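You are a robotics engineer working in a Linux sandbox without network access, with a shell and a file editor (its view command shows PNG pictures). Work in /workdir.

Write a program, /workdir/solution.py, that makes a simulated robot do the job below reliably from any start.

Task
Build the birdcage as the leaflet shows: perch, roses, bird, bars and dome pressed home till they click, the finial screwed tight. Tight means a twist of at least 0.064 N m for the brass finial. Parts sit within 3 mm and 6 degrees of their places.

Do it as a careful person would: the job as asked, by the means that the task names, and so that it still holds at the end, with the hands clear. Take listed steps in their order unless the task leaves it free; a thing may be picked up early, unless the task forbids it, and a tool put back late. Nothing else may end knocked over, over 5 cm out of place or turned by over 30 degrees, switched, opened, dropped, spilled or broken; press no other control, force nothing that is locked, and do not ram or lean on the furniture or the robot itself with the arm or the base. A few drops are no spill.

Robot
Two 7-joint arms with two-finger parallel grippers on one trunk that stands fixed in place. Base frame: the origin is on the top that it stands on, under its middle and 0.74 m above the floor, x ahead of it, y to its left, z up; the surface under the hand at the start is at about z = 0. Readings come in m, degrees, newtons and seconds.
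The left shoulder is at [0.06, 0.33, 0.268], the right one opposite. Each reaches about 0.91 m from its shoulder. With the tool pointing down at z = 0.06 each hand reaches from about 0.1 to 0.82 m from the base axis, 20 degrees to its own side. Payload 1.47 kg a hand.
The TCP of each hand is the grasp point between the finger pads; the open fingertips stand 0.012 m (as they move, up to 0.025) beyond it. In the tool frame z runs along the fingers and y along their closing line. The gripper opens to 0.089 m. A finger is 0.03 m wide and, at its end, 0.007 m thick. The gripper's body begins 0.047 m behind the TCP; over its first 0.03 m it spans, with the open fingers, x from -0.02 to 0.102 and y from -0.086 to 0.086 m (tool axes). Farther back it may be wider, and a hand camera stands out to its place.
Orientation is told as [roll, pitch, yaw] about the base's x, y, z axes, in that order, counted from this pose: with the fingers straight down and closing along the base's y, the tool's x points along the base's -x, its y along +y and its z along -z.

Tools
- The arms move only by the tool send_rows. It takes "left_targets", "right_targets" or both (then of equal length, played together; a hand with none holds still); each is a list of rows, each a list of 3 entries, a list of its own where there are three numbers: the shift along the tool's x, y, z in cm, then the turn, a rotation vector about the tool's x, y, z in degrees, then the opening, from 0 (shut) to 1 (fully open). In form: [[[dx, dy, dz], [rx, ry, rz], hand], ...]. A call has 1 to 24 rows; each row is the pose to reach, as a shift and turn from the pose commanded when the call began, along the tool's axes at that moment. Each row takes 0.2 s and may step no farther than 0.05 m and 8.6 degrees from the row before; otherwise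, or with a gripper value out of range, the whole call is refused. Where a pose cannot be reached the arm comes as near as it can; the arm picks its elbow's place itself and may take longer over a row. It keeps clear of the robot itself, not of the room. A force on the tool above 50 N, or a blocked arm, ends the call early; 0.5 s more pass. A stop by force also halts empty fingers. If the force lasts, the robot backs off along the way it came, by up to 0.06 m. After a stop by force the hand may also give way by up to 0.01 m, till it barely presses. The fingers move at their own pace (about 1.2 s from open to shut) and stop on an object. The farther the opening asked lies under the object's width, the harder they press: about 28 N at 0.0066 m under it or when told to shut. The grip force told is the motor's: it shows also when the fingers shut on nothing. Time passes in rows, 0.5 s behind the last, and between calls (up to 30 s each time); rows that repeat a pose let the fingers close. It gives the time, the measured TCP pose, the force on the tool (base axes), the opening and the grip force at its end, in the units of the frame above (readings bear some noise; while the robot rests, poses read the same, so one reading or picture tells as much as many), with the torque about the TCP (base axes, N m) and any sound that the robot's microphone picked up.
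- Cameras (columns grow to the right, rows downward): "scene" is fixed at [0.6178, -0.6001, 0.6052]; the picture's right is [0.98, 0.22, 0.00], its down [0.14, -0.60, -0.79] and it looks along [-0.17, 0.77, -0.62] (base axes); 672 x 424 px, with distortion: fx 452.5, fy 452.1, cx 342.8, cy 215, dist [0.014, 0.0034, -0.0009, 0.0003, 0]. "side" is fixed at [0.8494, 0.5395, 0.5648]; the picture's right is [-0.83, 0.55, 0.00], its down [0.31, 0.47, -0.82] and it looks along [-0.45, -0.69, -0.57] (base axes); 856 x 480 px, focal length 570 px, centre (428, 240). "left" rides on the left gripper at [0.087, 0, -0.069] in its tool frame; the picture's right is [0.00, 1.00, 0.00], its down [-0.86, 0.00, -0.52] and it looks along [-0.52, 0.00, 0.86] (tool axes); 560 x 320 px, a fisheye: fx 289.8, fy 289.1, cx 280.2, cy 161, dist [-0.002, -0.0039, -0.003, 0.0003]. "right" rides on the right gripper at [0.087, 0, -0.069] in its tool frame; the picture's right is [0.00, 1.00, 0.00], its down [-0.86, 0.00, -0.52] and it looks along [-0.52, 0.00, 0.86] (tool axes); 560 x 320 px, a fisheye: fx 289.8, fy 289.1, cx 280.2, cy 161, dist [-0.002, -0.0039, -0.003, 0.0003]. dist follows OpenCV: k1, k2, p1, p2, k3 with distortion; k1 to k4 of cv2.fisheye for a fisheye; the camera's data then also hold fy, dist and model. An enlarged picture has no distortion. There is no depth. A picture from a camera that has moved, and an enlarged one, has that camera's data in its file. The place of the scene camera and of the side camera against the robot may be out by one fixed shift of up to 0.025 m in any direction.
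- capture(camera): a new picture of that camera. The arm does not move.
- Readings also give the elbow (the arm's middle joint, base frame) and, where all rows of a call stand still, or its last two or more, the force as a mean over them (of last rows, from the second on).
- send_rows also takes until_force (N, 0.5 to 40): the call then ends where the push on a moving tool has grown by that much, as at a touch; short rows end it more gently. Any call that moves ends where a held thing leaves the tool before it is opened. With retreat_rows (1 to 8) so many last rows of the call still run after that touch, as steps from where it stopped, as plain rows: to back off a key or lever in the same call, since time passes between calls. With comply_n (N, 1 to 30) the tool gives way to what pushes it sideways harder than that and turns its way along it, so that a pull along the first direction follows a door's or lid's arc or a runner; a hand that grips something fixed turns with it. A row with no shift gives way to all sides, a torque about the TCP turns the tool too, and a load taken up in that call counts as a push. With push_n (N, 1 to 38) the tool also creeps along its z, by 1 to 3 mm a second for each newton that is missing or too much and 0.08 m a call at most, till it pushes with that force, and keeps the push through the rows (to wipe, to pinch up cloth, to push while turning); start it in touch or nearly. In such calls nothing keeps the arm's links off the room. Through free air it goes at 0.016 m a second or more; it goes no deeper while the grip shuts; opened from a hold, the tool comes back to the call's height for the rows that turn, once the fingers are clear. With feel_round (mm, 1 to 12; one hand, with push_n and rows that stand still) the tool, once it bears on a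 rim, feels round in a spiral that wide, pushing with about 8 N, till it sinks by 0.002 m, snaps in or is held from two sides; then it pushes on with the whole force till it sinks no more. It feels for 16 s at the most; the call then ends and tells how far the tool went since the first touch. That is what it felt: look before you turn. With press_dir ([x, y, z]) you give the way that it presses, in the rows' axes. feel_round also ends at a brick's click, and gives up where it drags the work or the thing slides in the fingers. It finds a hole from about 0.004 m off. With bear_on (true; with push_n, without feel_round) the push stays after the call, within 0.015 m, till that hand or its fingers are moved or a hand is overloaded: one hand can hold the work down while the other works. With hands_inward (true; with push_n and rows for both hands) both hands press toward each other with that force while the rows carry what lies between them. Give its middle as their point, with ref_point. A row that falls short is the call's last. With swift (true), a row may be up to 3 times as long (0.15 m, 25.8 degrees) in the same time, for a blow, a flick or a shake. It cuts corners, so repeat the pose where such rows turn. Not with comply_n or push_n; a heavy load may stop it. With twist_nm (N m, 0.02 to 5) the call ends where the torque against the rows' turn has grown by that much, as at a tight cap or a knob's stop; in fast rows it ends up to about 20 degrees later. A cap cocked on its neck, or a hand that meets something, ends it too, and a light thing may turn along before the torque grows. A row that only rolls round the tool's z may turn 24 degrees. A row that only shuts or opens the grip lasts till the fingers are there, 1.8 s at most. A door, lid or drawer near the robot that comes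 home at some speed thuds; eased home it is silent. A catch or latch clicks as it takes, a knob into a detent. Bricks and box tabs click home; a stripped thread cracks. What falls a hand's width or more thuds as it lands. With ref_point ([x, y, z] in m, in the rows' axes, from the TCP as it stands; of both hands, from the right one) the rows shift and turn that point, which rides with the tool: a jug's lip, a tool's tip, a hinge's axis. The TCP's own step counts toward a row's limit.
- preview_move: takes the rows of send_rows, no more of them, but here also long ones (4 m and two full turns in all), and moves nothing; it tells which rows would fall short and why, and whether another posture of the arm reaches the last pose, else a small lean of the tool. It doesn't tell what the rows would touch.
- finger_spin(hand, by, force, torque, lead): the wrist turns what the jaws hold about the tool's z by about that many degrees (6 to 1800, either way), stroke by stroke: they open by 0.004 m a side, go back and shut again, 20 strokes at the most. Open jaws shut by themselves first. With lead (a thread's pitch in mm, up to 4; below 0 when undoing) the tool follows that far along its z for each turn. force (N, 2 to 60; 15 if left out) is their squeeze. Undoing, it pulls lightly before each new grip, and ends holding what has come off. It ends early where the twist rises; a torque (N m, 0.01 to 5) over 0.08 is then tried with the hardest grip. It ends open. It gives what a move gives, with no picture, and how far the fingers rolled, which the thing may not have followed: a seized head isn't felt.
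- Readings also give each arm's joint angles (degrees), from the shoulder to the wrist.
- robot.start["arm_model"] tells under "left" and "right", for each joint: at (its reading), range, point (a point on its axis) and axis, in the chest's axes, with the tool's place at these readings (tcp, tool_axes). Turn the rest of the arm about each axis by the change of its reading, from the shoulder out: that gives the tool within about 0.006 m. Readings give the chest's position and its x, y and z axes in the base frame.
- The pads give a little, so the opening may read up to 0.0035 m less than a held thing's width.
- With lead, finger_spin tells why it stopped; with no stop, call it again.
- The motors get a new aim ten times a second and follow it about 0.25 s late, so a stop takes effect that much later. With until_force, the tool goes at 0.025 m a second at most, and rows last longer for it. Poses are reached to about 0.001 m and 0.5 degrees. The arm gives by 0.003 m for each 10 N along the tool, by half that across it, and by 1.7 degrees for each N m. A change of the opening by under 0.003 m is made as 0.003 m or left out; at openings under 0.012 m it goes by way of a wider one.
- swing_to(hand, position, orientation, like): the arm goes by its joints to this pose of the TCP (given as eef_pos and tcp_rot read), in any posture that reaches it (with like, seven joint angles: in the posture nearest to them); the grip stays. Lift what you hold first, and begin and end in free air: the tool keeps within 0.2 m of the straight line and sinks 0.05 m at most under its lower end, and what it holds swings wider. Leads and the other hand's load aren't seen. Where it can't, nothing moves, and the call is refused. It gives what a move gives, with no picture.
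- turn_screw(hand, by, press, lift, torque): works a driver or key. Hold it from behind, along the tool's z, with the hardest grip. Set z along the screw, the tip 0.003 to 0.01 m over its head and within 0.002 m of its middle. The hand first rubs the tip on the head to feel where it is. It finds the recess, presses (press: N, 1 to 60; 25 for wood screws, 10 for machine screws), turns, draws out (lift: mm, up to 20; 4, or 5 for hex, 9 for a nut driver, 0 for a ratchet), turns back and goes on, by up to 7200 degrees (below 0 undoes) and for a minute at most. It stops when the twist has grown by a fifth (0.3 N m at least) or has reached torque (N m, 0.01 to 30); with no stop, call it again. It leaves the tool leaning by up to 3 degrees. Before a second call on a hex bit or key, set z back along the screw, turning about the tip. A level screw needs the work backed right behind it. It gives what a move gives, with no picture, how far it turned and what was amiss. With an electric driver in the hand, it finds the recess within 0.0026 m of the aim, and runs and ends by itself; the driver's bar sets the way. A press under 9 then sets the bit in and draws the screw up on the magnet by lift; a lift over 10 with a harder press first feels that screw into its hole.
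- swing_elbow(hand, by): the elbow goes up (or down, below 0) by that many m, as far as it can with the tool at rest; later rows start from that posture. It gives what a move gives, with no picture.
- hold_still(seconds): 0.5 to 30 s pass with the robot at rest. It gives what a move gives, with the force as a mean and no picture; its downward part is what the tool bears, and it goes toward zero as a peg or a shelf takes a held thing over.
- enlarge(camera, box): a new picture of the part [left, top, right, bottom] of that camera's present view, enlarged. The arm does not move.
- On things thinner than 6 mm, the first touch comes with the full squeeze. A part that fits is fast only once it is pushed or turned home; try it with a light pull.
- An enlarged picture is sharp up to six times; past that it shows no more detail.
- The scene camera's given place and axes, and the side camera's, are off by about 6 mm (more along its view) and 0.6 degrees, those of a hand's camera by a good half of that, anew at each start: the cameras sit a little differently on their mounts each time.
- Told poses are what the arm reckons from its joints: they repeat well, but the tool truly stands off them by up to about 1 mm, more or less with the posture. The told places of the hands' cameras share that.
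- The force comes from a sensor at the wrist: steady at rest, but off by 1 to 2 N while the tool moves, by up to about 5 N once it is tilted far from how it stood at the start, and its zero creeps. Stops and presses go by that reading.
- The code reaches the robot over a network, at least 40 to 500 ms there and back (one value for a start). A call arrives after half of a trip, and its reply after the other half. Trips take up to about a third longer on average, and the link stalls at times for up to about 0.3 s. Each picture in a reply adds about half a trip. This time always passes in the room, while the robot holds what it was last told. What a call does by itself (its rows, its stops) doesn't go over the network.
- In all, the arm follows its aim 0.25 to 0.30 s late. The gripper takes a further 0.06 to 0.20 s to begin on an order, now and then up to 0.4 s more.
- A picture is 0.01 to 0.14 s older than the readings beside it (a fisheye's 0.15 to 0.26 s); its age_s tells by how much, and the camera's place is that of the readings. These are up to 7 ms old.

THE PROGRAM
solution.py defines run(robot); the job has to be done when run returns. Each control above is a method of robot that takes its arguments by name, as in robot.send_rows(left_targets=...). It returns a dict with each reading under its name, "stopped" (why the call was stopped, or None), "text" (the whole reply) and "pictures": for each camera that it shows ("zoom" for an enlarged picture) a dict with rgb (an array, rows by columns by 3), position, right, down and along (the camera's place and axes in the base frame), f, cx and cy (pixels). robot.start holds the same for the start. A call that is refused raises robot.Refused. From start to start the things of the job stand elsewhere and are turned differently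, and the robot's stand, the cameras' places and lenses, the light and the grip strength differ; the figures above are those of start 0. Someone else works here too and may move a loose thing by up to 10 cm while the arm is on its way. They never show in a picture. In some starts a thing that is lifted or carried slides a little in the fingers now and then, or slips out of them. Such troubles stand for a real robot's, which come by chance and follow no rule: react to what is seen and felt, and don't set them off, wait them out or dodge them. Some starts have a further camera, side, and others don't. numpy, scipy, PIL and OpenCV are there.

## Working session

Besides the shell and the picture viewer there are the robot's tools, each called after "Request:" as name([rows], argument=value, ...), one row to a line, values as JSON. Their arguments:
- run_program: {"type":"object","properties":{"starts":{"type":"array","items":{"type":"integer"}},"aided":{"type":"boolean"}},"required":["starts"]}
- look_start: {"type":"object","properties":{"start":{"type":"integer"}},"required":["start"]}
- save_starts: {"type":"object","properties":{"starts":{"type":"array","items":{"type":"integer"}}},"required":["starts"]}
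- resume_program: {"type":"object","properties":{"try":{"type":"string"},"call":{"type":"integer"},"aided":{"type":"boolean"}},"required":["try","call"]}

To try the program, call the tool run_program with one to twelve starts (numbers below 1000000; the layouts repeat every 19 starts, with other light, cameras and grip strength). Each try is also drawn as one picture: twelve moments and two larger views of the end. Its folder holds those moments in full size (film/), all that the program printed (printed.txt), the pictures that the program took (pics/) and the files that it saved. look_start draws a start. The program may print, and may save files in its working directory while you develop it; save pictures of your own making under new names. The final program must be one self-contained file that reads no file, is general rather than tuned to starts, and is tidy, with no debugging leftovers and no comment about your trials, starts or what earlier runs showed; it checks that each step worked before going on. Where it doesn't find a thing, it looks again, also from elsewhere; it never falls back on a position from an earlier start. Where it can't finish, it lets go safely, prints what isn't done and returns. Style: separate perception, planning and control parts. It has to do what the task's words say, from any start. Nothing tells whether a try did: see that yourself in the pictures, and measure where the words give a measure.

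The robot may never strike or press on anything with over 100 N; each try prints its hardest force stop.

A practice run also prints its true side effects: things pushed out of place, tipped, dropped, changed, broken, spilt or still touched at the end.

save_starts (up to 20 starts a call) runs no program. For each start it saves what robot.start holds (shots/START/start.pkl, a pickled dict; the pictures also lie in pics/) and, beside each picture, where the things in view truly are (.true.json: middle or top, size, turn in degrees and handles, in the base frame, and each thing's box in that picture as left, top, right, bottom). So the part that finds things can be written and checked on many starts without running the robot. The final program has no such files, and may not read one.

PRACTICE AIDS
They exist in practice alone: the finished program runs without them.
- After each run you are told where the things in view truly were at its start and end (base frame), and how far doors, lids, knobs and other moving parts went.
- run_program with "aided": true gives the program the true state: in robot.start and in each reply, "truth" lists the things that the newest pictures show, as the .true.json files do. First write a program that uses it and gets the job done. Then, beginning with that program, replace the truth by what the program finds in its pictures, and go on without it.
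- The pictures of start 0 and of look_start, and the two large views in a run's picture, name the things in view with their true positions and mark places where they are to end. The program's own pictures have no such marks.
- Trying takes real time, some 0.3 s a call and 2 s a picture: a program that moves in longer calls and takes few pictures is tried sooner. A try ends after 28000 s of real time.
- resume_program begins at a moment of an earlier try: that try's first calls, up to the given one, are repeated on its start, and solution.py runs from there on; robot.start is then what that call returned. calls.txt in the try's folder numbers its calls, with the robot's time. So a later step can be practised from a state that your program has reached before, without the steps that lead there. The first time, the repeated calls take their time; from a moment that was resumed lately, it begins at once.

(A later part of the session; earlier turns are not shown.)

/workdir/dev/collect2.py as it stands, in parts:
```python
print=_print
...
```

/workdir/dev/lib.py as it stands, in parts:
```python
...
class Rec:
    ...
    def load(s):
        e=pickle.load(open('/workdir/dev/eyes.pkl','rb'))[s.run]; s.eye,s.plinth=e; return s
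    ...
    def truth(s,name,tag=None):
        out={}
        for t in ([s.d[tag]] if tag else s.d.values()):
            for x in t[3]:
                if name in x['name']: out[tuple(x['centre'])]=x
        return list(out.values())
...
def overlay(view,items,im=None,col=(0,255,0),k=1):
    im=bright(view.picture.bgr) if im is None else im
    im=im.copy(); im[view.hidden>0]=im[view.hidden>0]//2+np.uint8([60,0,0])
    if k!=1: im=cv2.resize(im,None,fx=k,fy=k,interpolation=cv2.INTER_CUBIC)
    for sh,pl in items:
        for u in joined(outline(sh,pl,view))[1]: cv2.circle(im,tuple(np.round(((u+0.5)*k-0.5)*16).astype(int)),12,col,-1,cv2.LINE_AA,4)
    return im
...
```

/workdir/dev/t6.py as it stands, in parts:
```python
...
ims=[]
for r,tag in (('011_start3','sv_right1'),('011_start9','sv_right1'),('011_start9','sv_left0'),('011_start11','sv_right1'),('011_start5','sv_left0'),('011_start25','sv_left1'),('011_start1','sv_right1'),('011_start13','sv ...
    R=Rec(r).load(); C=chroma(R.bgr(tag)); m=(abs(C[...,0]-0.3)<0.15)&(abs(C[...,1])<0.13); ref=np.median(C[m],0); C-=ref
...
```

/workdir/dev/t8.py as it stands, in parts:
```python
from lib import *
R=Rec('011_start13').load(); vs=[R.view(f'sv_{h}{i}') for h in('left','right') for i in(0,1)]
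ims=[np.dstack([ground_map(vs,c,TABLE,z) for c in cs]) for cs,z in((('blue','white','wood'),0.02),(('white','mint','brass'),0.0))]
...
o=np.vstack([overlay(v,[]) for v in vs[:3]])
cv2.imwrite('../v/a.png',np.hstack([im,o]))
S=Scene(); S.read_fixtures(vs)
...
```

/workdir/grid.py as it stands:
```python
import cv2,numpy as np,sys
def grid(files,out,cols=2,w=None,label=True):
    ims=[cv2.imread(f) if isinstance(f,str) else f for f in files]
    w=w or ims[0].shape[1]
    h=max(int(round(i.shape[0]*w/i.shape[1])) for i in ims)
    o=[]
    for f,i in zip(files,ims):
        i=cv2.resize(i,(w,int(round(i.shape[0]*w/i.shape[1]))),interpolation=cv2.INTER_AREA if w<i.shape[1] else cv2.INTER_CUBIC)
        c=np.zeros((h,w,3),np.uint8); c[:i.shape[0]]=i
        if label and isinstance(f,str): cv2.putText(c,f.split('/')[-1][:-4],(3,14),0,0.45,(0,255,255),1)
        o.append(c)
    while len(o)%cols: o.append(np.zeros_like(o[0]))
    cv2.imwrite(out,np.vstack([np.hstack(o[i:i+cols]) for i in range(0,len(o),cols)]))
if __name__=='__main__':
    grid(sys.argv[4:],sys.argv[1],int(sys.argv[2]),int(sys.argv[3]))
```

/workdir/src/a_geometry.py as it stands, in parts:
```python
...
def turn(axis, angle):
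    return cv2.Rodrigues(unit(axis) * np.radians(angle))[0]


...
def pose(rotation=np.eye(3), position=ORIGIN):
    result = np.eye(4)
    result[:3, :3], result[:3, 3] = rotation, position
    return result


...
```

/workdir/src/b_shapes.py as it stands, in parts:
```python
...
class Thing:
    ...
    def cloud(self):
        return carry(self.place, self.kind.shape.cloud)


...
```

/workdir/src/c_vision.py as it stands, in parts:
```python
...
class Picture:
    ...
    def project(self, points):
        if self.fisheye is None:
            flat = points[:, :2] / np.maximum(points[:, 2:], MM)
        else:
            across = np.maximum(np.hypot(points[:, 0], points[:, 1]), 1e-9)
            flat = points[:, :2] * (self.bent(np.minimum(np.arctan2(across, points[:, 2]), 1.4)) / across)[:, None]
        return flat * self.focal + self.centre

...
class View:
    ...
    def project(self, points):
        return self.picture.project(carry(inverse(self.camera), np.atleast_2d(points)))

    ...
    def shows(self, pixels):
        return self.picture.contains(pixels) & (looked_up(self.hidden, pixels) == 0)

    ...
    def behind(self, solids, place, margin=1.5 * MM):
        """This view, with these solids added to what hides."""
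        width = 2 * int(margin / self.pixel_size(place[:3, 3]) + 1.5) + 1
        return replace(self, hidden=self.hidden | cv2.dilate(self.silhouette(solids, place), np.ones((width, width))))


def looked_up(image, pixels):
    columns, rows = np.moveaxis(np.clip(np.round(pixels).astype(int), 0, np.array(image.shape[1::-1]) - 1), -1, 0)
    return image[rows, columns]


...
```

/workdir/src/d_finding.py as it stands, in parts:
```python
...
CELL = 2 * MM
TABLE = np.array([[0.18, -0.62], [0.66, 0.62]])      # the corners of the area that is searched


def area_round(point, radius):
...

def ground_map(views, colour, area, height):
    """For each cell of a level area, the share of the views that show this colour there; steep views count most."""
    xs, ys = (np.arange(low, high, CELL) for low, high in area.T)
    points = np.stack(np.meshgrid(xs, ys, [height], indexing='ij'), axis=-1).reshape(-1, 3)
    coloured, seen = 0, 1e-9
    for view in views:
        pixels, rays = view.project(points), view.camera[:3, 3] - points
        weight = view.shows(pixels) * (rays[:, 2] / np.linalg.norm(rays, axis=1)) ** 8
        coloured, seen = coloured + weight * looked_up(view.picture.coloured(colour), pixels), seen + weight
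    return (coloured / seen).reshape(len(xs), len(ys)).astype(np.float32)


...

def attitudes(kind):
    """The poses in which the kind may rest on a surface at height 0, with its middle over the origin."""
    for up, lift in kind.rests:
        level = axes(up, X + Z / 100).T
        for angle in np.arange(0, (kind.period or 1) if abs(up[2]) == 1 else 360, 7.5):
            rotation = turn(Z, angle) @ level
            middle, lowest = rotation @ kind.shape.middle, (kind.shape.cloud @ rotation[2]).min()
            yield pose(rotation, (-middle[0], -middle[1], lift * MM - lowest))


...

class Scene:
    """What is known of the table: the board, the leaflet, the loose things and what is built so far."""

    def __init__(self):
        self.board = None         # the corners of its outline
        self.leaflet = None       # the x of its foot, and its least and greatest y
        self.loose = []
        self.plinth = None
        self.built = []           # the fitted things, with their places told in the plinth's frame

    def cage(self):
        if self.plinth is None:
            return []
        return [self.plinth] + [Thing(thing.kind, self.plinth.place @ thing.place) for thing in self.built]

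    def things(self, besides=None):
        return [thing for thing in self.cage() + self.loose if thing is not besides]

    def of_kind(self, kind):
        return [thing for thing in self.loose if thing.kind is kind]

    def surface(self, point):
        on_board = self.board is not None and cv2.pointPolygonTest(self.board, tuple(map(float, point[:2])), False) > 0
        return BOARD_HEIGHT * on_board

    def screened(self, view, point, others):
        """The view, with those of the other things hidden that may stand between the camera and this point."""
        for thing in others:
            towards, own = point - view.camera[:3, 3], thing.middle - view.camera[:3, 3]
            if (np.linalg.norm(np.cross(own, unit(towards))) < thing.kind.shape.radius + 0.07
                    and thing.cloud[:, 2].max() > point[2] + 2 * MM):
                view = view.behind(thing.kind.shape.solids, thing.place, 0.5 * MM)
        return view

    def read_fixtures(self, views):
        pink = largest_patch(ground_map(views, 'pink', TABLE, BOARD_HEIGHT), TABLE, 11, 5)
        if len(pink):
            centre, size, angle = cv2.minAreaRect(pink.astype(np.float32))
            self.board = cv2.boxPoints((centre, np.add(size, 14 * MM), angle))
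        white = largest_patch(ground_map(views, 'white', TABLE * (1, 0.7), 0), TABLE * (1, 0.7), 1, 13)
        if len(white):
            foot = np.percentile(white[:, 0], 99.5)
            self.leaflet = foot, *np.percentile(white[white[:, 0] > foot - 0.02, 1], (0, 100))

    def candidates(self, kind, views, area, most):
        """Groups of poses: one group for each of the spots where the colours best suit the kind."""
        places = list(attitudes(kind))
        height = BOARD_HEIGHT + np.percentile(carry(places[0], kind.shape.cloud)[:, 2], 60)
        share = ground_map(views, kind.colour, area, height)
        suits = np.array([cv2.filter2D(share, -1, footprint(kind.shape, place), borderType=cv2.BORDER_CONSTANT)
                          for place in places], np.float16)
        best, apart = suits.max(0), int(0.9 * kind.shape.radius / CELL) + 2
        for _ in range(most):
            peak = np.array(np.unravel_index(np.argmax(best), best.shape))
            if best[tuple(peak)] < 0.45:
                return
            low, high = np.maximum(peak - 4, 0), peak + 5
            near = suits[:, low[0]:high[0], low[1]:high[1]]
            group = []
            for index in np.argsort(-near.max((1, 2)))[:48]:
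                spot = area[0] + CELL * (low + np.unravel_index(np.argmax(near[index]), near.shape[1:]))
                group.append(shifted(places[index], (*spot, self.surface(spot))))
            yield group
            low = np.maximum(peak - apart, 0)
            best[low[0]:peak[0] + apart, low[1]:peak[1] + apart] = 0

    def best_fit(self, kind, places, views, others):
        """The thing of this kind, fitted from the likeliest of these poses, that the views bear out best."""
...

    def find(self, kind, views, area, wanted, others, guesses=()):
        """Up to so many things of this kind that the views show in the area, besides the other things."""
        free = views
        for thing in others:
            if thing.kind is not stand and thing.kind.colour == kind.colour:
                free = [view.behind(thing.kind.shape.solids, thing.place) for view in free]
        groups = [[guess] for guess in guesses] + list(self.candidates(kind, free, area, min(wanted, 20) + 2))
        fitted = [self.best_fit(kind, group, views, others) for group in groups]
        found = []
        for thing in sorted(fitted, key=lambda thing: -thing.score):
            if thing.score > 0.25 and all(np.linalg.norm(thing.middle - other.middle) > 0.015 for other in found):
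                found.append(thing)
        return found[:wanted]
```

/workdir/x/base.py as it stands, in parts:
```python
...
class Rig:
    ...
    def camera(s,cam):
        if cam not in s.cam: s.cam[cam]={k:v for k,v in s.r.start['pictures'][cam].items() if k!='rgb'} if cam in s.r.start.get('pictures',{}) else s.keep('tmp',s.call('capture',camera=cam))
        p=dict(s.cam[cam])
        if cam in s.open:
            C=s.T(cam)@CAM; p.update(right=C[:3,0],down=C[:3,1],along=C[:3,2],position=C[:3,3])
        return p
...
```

View /workdir/v/a.png

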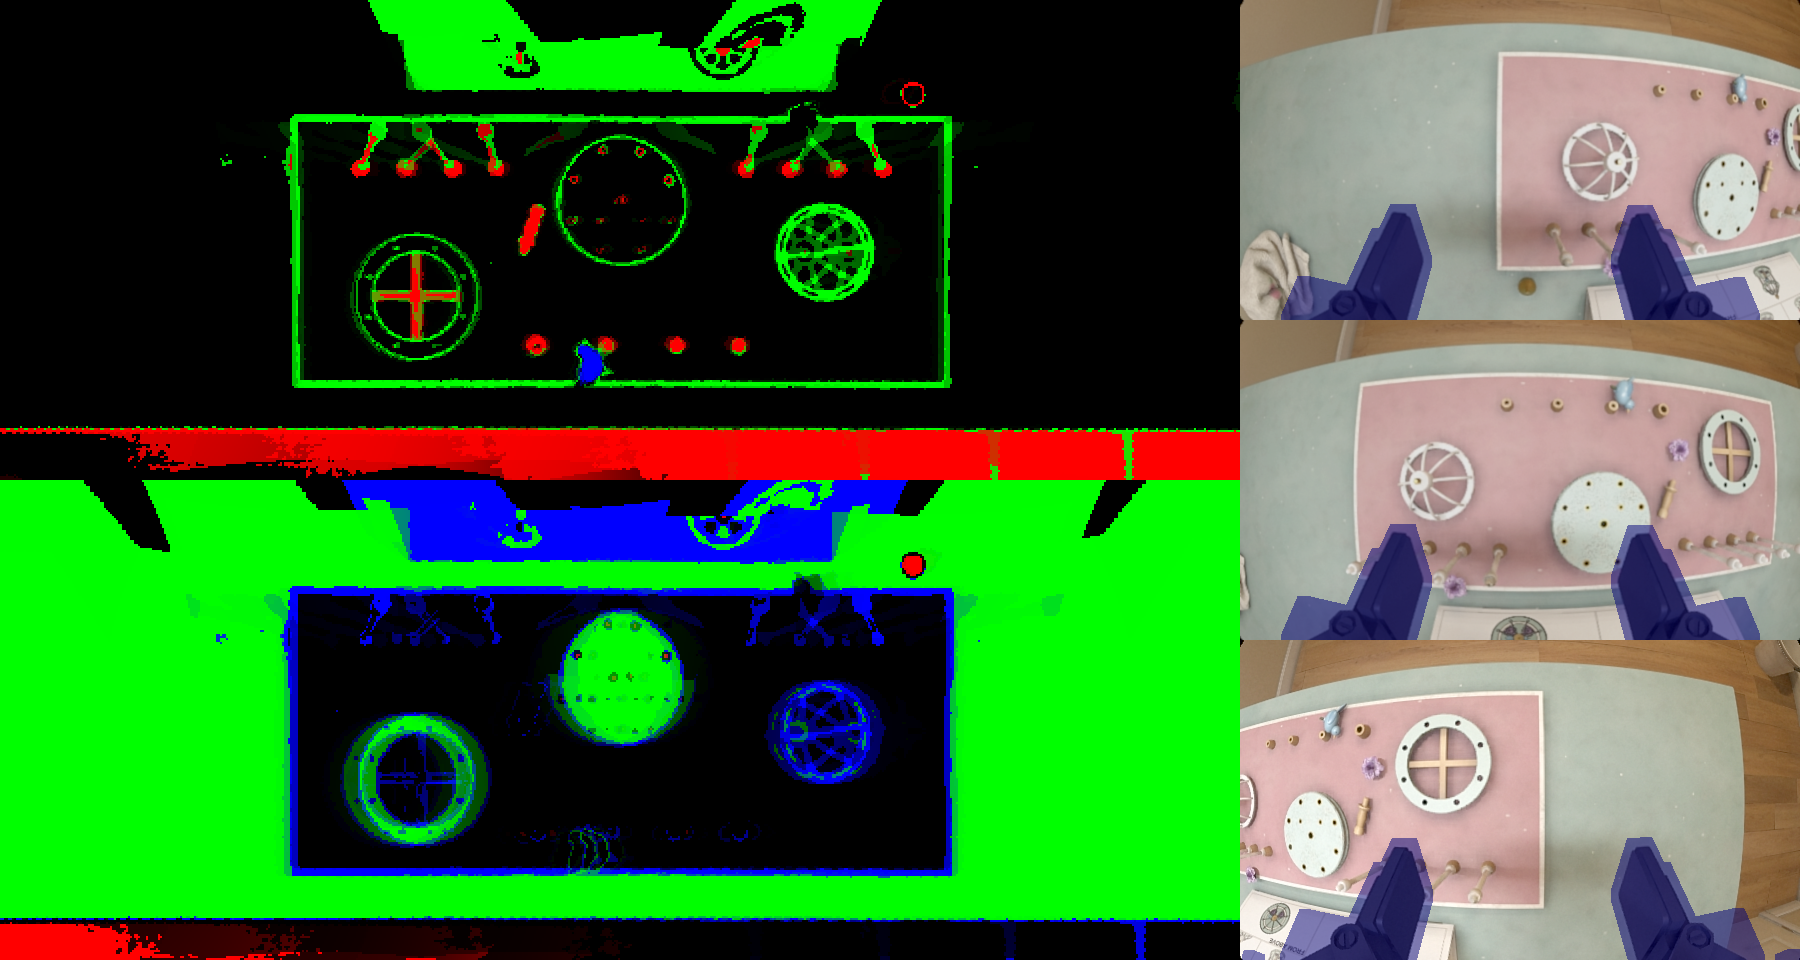

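```bash
cd /workdir; python3 - <<'E'
p='/workdir/src/d_finding.py'; s=open(p).read()
a=s.index('def ground_map'); b=s.index('def attitudes')
s=s[:a]+'''def cells_of(area):
    return np.stack(np.meshgrid(*(np.arange(low, high, CELL) for low, high in area.T), indexing='ij'), axis=-1)


def ground_map(views, colour, cells, height):
    """For each cell at this height, the share of the views that show this colour there; steep views count most."""
    points = np.insert(cells.reshape(-1, 2), 2, height, axis=1)
    coloured, seen = 0, 1e-9
    for view in views:
        pixels, rays = view.project(points), view.camera[:3, 3] - points
        weight = view.shows(pixels) * (rays[:, 2] ** 2 / (rays ** 2).sum(1)) ** 4
        coloured, seen = coloured + weight * looked_up(view.picture.coloured(colour), pixels), seen + weight
    return (coloured / seen).reshape(cells.shape[:2]).astype(np.float32)


def largest_patch(views, colour, area, height):
    """The places in the largest patch of this colour, with its gaps closed and its thin parts left out."""
    cells = cells_of(area)
    mask = (ground_map(views, colour, cells, height) > 0.5).astype(np.uint8)
    for operation in (cv2.MORPH_CLOSE, cv2.MORPH_OPEN):
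        mask = cv2.morphologyEx(mask, operation, np.ones((7, 7)))
    count, labels, sizes, _ = cv2.connectedComponentsWithStats(mask)
    return cells[labels == (1 + np.argmax(sizes[1:, cv2.CC_STAT_AREA]) if count > 1 else -1)]


'''+s[b:]
s=s.replace('''        self.board = None         # the corners of its outline
        self.leaflet = None       # the x of its foot, and its least and greatest y
''','''        self.table_edge = TABLE[1, 0]
        self.board = pose(), np.zeros(2)      # its pose, and half its size
        self.leaflet = 0, 0, 0                # the x of its foot, and its least and greatest y
''').replace("self.built = []           # the","self.built = []                       # the")
a=s.index('    def surface('); b=s.index('    def screened(')
s=s[:a]+'''    def beyond_board(self, spots):
        """How far outside the board's edge these places (x, y) lie."""
        place, half = self.board
        return (np.abs((spots - place[:2, 3]) @ place[:2, :2]) - half).max(-1)

    def surface(self, spots):
        return BOARD_HEIGHT * (self.beyond_board(spots) < 0)

    def behind_leaflet(self, spots, margin=0.0):
        """How far behind the leaflet's foot these places (x, y) lie; 0 before it and beside it."""
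        foot, low, high = self.leaflet
        return np.maximum(foot - spots[..., 0], 0) * (spots[..., 1] > low - margin) * (spots[..., 1] < high + margin)

'''+s[b:]
a=s.index('    def read_fixtures('); b=s.index('        suits = np.array(')
s=s[:a]+'''    def read_fixtures(self, views):
        mint, pink = largest_patch(views, 'mint', TABLE, 0), largest_patch(views, 'pink', TABLE, BOARD_HEIGHT)
        if len(mint):
            self.table_edge = np.percentile(mint[:, 0], 99.5)
        if len(pink):
            centre, size, angle = cv2.minAreaRect(pink.astype(np.float32))
            self.board = pose(turn(Z, angle), (*centre, 0)), np.array(size) / 2 + 7 * MM
        white = largest_patch(views, 'white', np.array([[TABLE[0, 0], -0.45], [0.32, 0.45]]), 0)
        if len(white):
            foot = np.percentile(white[:, 0], 99)
            self.leaflet = foot + CELL, *np.percentile(white[np.abs(white[:, 0] - foot + 0.01) < 0.006, 1], (0, 100))

    def misleading(self, colour, cells):
        """Where the floor, the leaflet or the board's rim may have this colour."""
        wrong = self.behind_leaflet(cells, 0.05) > 0.012
        if colour in ('wood', 'brass', 'white'):
            wrong |= cells[..., 0] > self.table_edge - 0.012
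        if colour == 'white':
            wrong |= (self.behind_leaflet(cells - (0.012, 0)) > 0) | (np.abs(self.beyond_board(cells) + 0.005) < 0.01)
        return wrong

    def candidates(self, kind, views, area, most):
        """Groups of poses: one group for each of the spots where the colours best suit the kind."""
        places, cells = list(attitudes(kind)), cells_of(area)
        height = BOARD_HEIGHT + (17 if kind.colour == 'mint' else 9) * MM
        share = ground_map(views, kind.colour, cells, height) * ~self.misleading(kind.colour, cells)
'''+s[b:]
s=s.replace("< 0.45:","< 0.25:")
a=s.index('    def find(')
s=s[:a]+'''    def find(self, kind, views, area, wanted, others, guesses=()):
        """Up to so many things of this kind that the views show in the area, besides the other things."""
        found = distinct([self.best_fit(kind, [guess], views, others) for guess in guesses])
        sure = [thing for thing in found if thing.score > SURE]
        if len(sure) < wanted:
            free = views
            for thing in others + sure:
                if thing.kind.colour == kind.colour:
                    free = [view.behind(thing.kind.shape.solids, thing.place) for view in free]
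            groups = self.candidates(kind, free, area, wanted - len(sure) + 2)
            found = distinct(found + [self.best_fit(kind, group, views, others + sure) for group in groups])
        return found[:wanted]

    def read_things(self, views, missing):
        """Finds the stands and the loose parts anew; missing tells how many of each kind are to be found."""
        stands = self.find(stand, views, TABLE, stand.count, self.cage())
        seats = [pose(position=thing.place[:3, 3]) for thing in stands]
        self.loose = []
        for kind in (ring, dome, bird, rose, finial, perch, bar):
            if missing[kind]:
                self.loose += self.find(kind, views, TABLE, missing[kind], self.things(),
                                        seats if kind in (perch, bar) else ())
        lying = [thing.cloud for thing in self.of_kind(perch) + self.of_kind(finial) if abs(thing.place[2, 2]) < 0.9]
        self.loose += [thing for thing in stands
                       if all(np.linalg.norm(cloud.mean(0) - thing.middle) > np.linalg.norm(cloud.std(0)) for cloud in lying)]
'''
s=s.replace('''class Scene:''','''def distinct(things):
    """The things that fit well enough, best first, and each only once."""
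    kept = []
    for thing in sorted(things, key=lambda thing: -thing.score):
        if thing.score > SEEN and all(np.linalg.norm(thing.middle - other.middle) > 0.015 for other in kept):
            kept.append(thing)
    return kept


class Scene:''').replace('''the area that is searched
''','''the area that is searched
SEEN, SURE = 0.17, 0.35                              # scores from which on a thing is taken to be there
''')
open(p,'w').write(s)
E
cd dev; cat > t7.py <<'E'
from lib import *
ims=[]
for r in ('011_start1','011_start3','011_start5','011_start11','011_start13','011_start25','011_start9'):
    R=Rec(r).load(); vs=[R.view(f'sv_{h}{i}') for h in('left','right') for i in(0,1)]
    t0=time.time(); S=Scene(); S.read_fixtures(vs); 
    S.plinth=S.find(plinth,vs,TABLE,1,[])[0]; S.read_things(vs,{k:k.count+1 for k in (ring,dome,bird,rose,finial,perch,bar)})
    print(r,round(S.table_edge,3),np.round(S.leaflet,3),f'{time.time()-t0:.1f}s')
    for k in (plinth,ring,dome,stand,bird,rose,finial,perch,bar):
        f=[t for t in S.things() if t.kind is k]
        tr=[t['centre'] for t in R.truth(k.name if k is not ring else 'cage ring')]
        if k is bar: tr=[(0.345,s*y,0.076) for s in(1,-1) for y in(.125,.17,.215,.26)]
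        if k is stand: tr=[(0.345,s*y,0.018) for s in(1,-1) for y in(.125,.17,.215,.26)]+[(0.525,y,0.018) for y in(-0.085,-0.015,0.054,0.116)]
        print('  ',k.name,' '.join(f"{t.score*100:.0f}"+('/%.0f'%(1000*min(np.linalg.norm(t.middle-x) for x in tr)) if tr else '') for t in f),end='' if k not in(stand,bar) else '\n')
    ims.append(overlay(vs[1],[(t.kind.shape,t.place) for t in S.things()],k=1.5))
cv2.imwrite('../v/a.png',np.vstack([np.hstack(ims[i:i+2]) for i in(0,2,4)]))
E
python3 t7.py
```

```text
011_start1 0.616 [ 0.264 -0.252  0.168] 14.1s
   plinth 61/1   ring 67/1   dome 68/1   stand 63/2 50/1 49/1 48/1 46/2 44/2 43/1 43/2 41/1 38/1 36/1 36/2 30/93
   bird 44/2   rose 76/1 68/1   finial 39/2   perch 67/1 34/94   bar 58/2 51/2 49/2 48/3 45/2 40/142 37/2 36/3 22/3
011_start3 0.618 [ 0.26  -0.214  0.216] 13.7s
   plinth 74/1   ring 73/2   dome 76/2   stand 69/1 58/2 57/2 55/1 46/1 42/1 42/1 39/2 39/1 39/2 39/2 37/2 34/30
   bird 42/2   rose 66/3 56/4   finial 46/2   perch 66/2 34/123   bar 63/1 59/1 57/1 55/1 52/2 51/1 50/1 48/1
011_start5 0.616 [ 0.27  -0.224  0.2  ] 15.5s
   plinth 64/2   ring    dome 77/2   stand 65/3 55/3 51/3 50/3 45/1 43/0 41/1 39/2 38/0 38/2 35/1 33/1 32/79 22/82
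   bird 43/1   rose 73/1 71/4   finial 41/6   perch 58/1 24/115   bar 66/1 60/1 58/3 55/1 49/2 47/5 40/2 37/4 21/144
011_start11 0.616 [ 0.256 -0.204  0.224] 15.2s
   plinth 67/2   ring 66/3   dome 78/1   stand 65/1 57/3 52/2 51/2 47/2 47/1 44/2 43/1 42/1 39/3 36/2 36/1
   bird 50/2   rose 82/2 76/1   finial 50/2   perch 55/1 29/18   bar 58/2 55/2 53/2 51/4 50/3 45/2 44/2 25/5
011_start13 0.616 [ 0.262 -0.212  0.21 ] 14.9s
   plinth 67/1   ring 67/1   dome 69/1   stand 64/2 55/2 54/2 48/2 47/1 41/1 41/1 40/1 39/0 38/1 38/2 38/1 25/62 18/124
   bird 40/1   rose 77/1 50/5   finial 41/1   perch 67/1 33/124   bar 55/2 53/0 52/1 51/5 51/1 50/1 20/8 17/6
011_start25 0.616 [ 0.26  -0.228  0.202] 14.3s
   plinth 69/3   ring 59/0   dome 78/2   stand 64/1 52/3 49/3 45/1 45/3 40/3 37/4 37/2 30/1 30/3 29/17
   bird 44/1   rose 77/5 52/5   finial 46/4   perch 73/3 27/323   bar 68/89 57/4 54/3 52/5 48/5 42/3 40/2 19/7
011_start9 0.618 [ 0.262 -0.22   0.216] 14.8s
   plinth 66/3   ring 58/1   dome 70/1   stand 61/1 50/2 46/2 45/1 35/2 31/3 29/1 28/3 28/2 24/23 23/1 22/2
   bird 50/1   rose 62/1 36/4   finial 27/7   perch 52/1 28/150   bar 52/5 47/4 42/6 40/4 32/3 24/5
```

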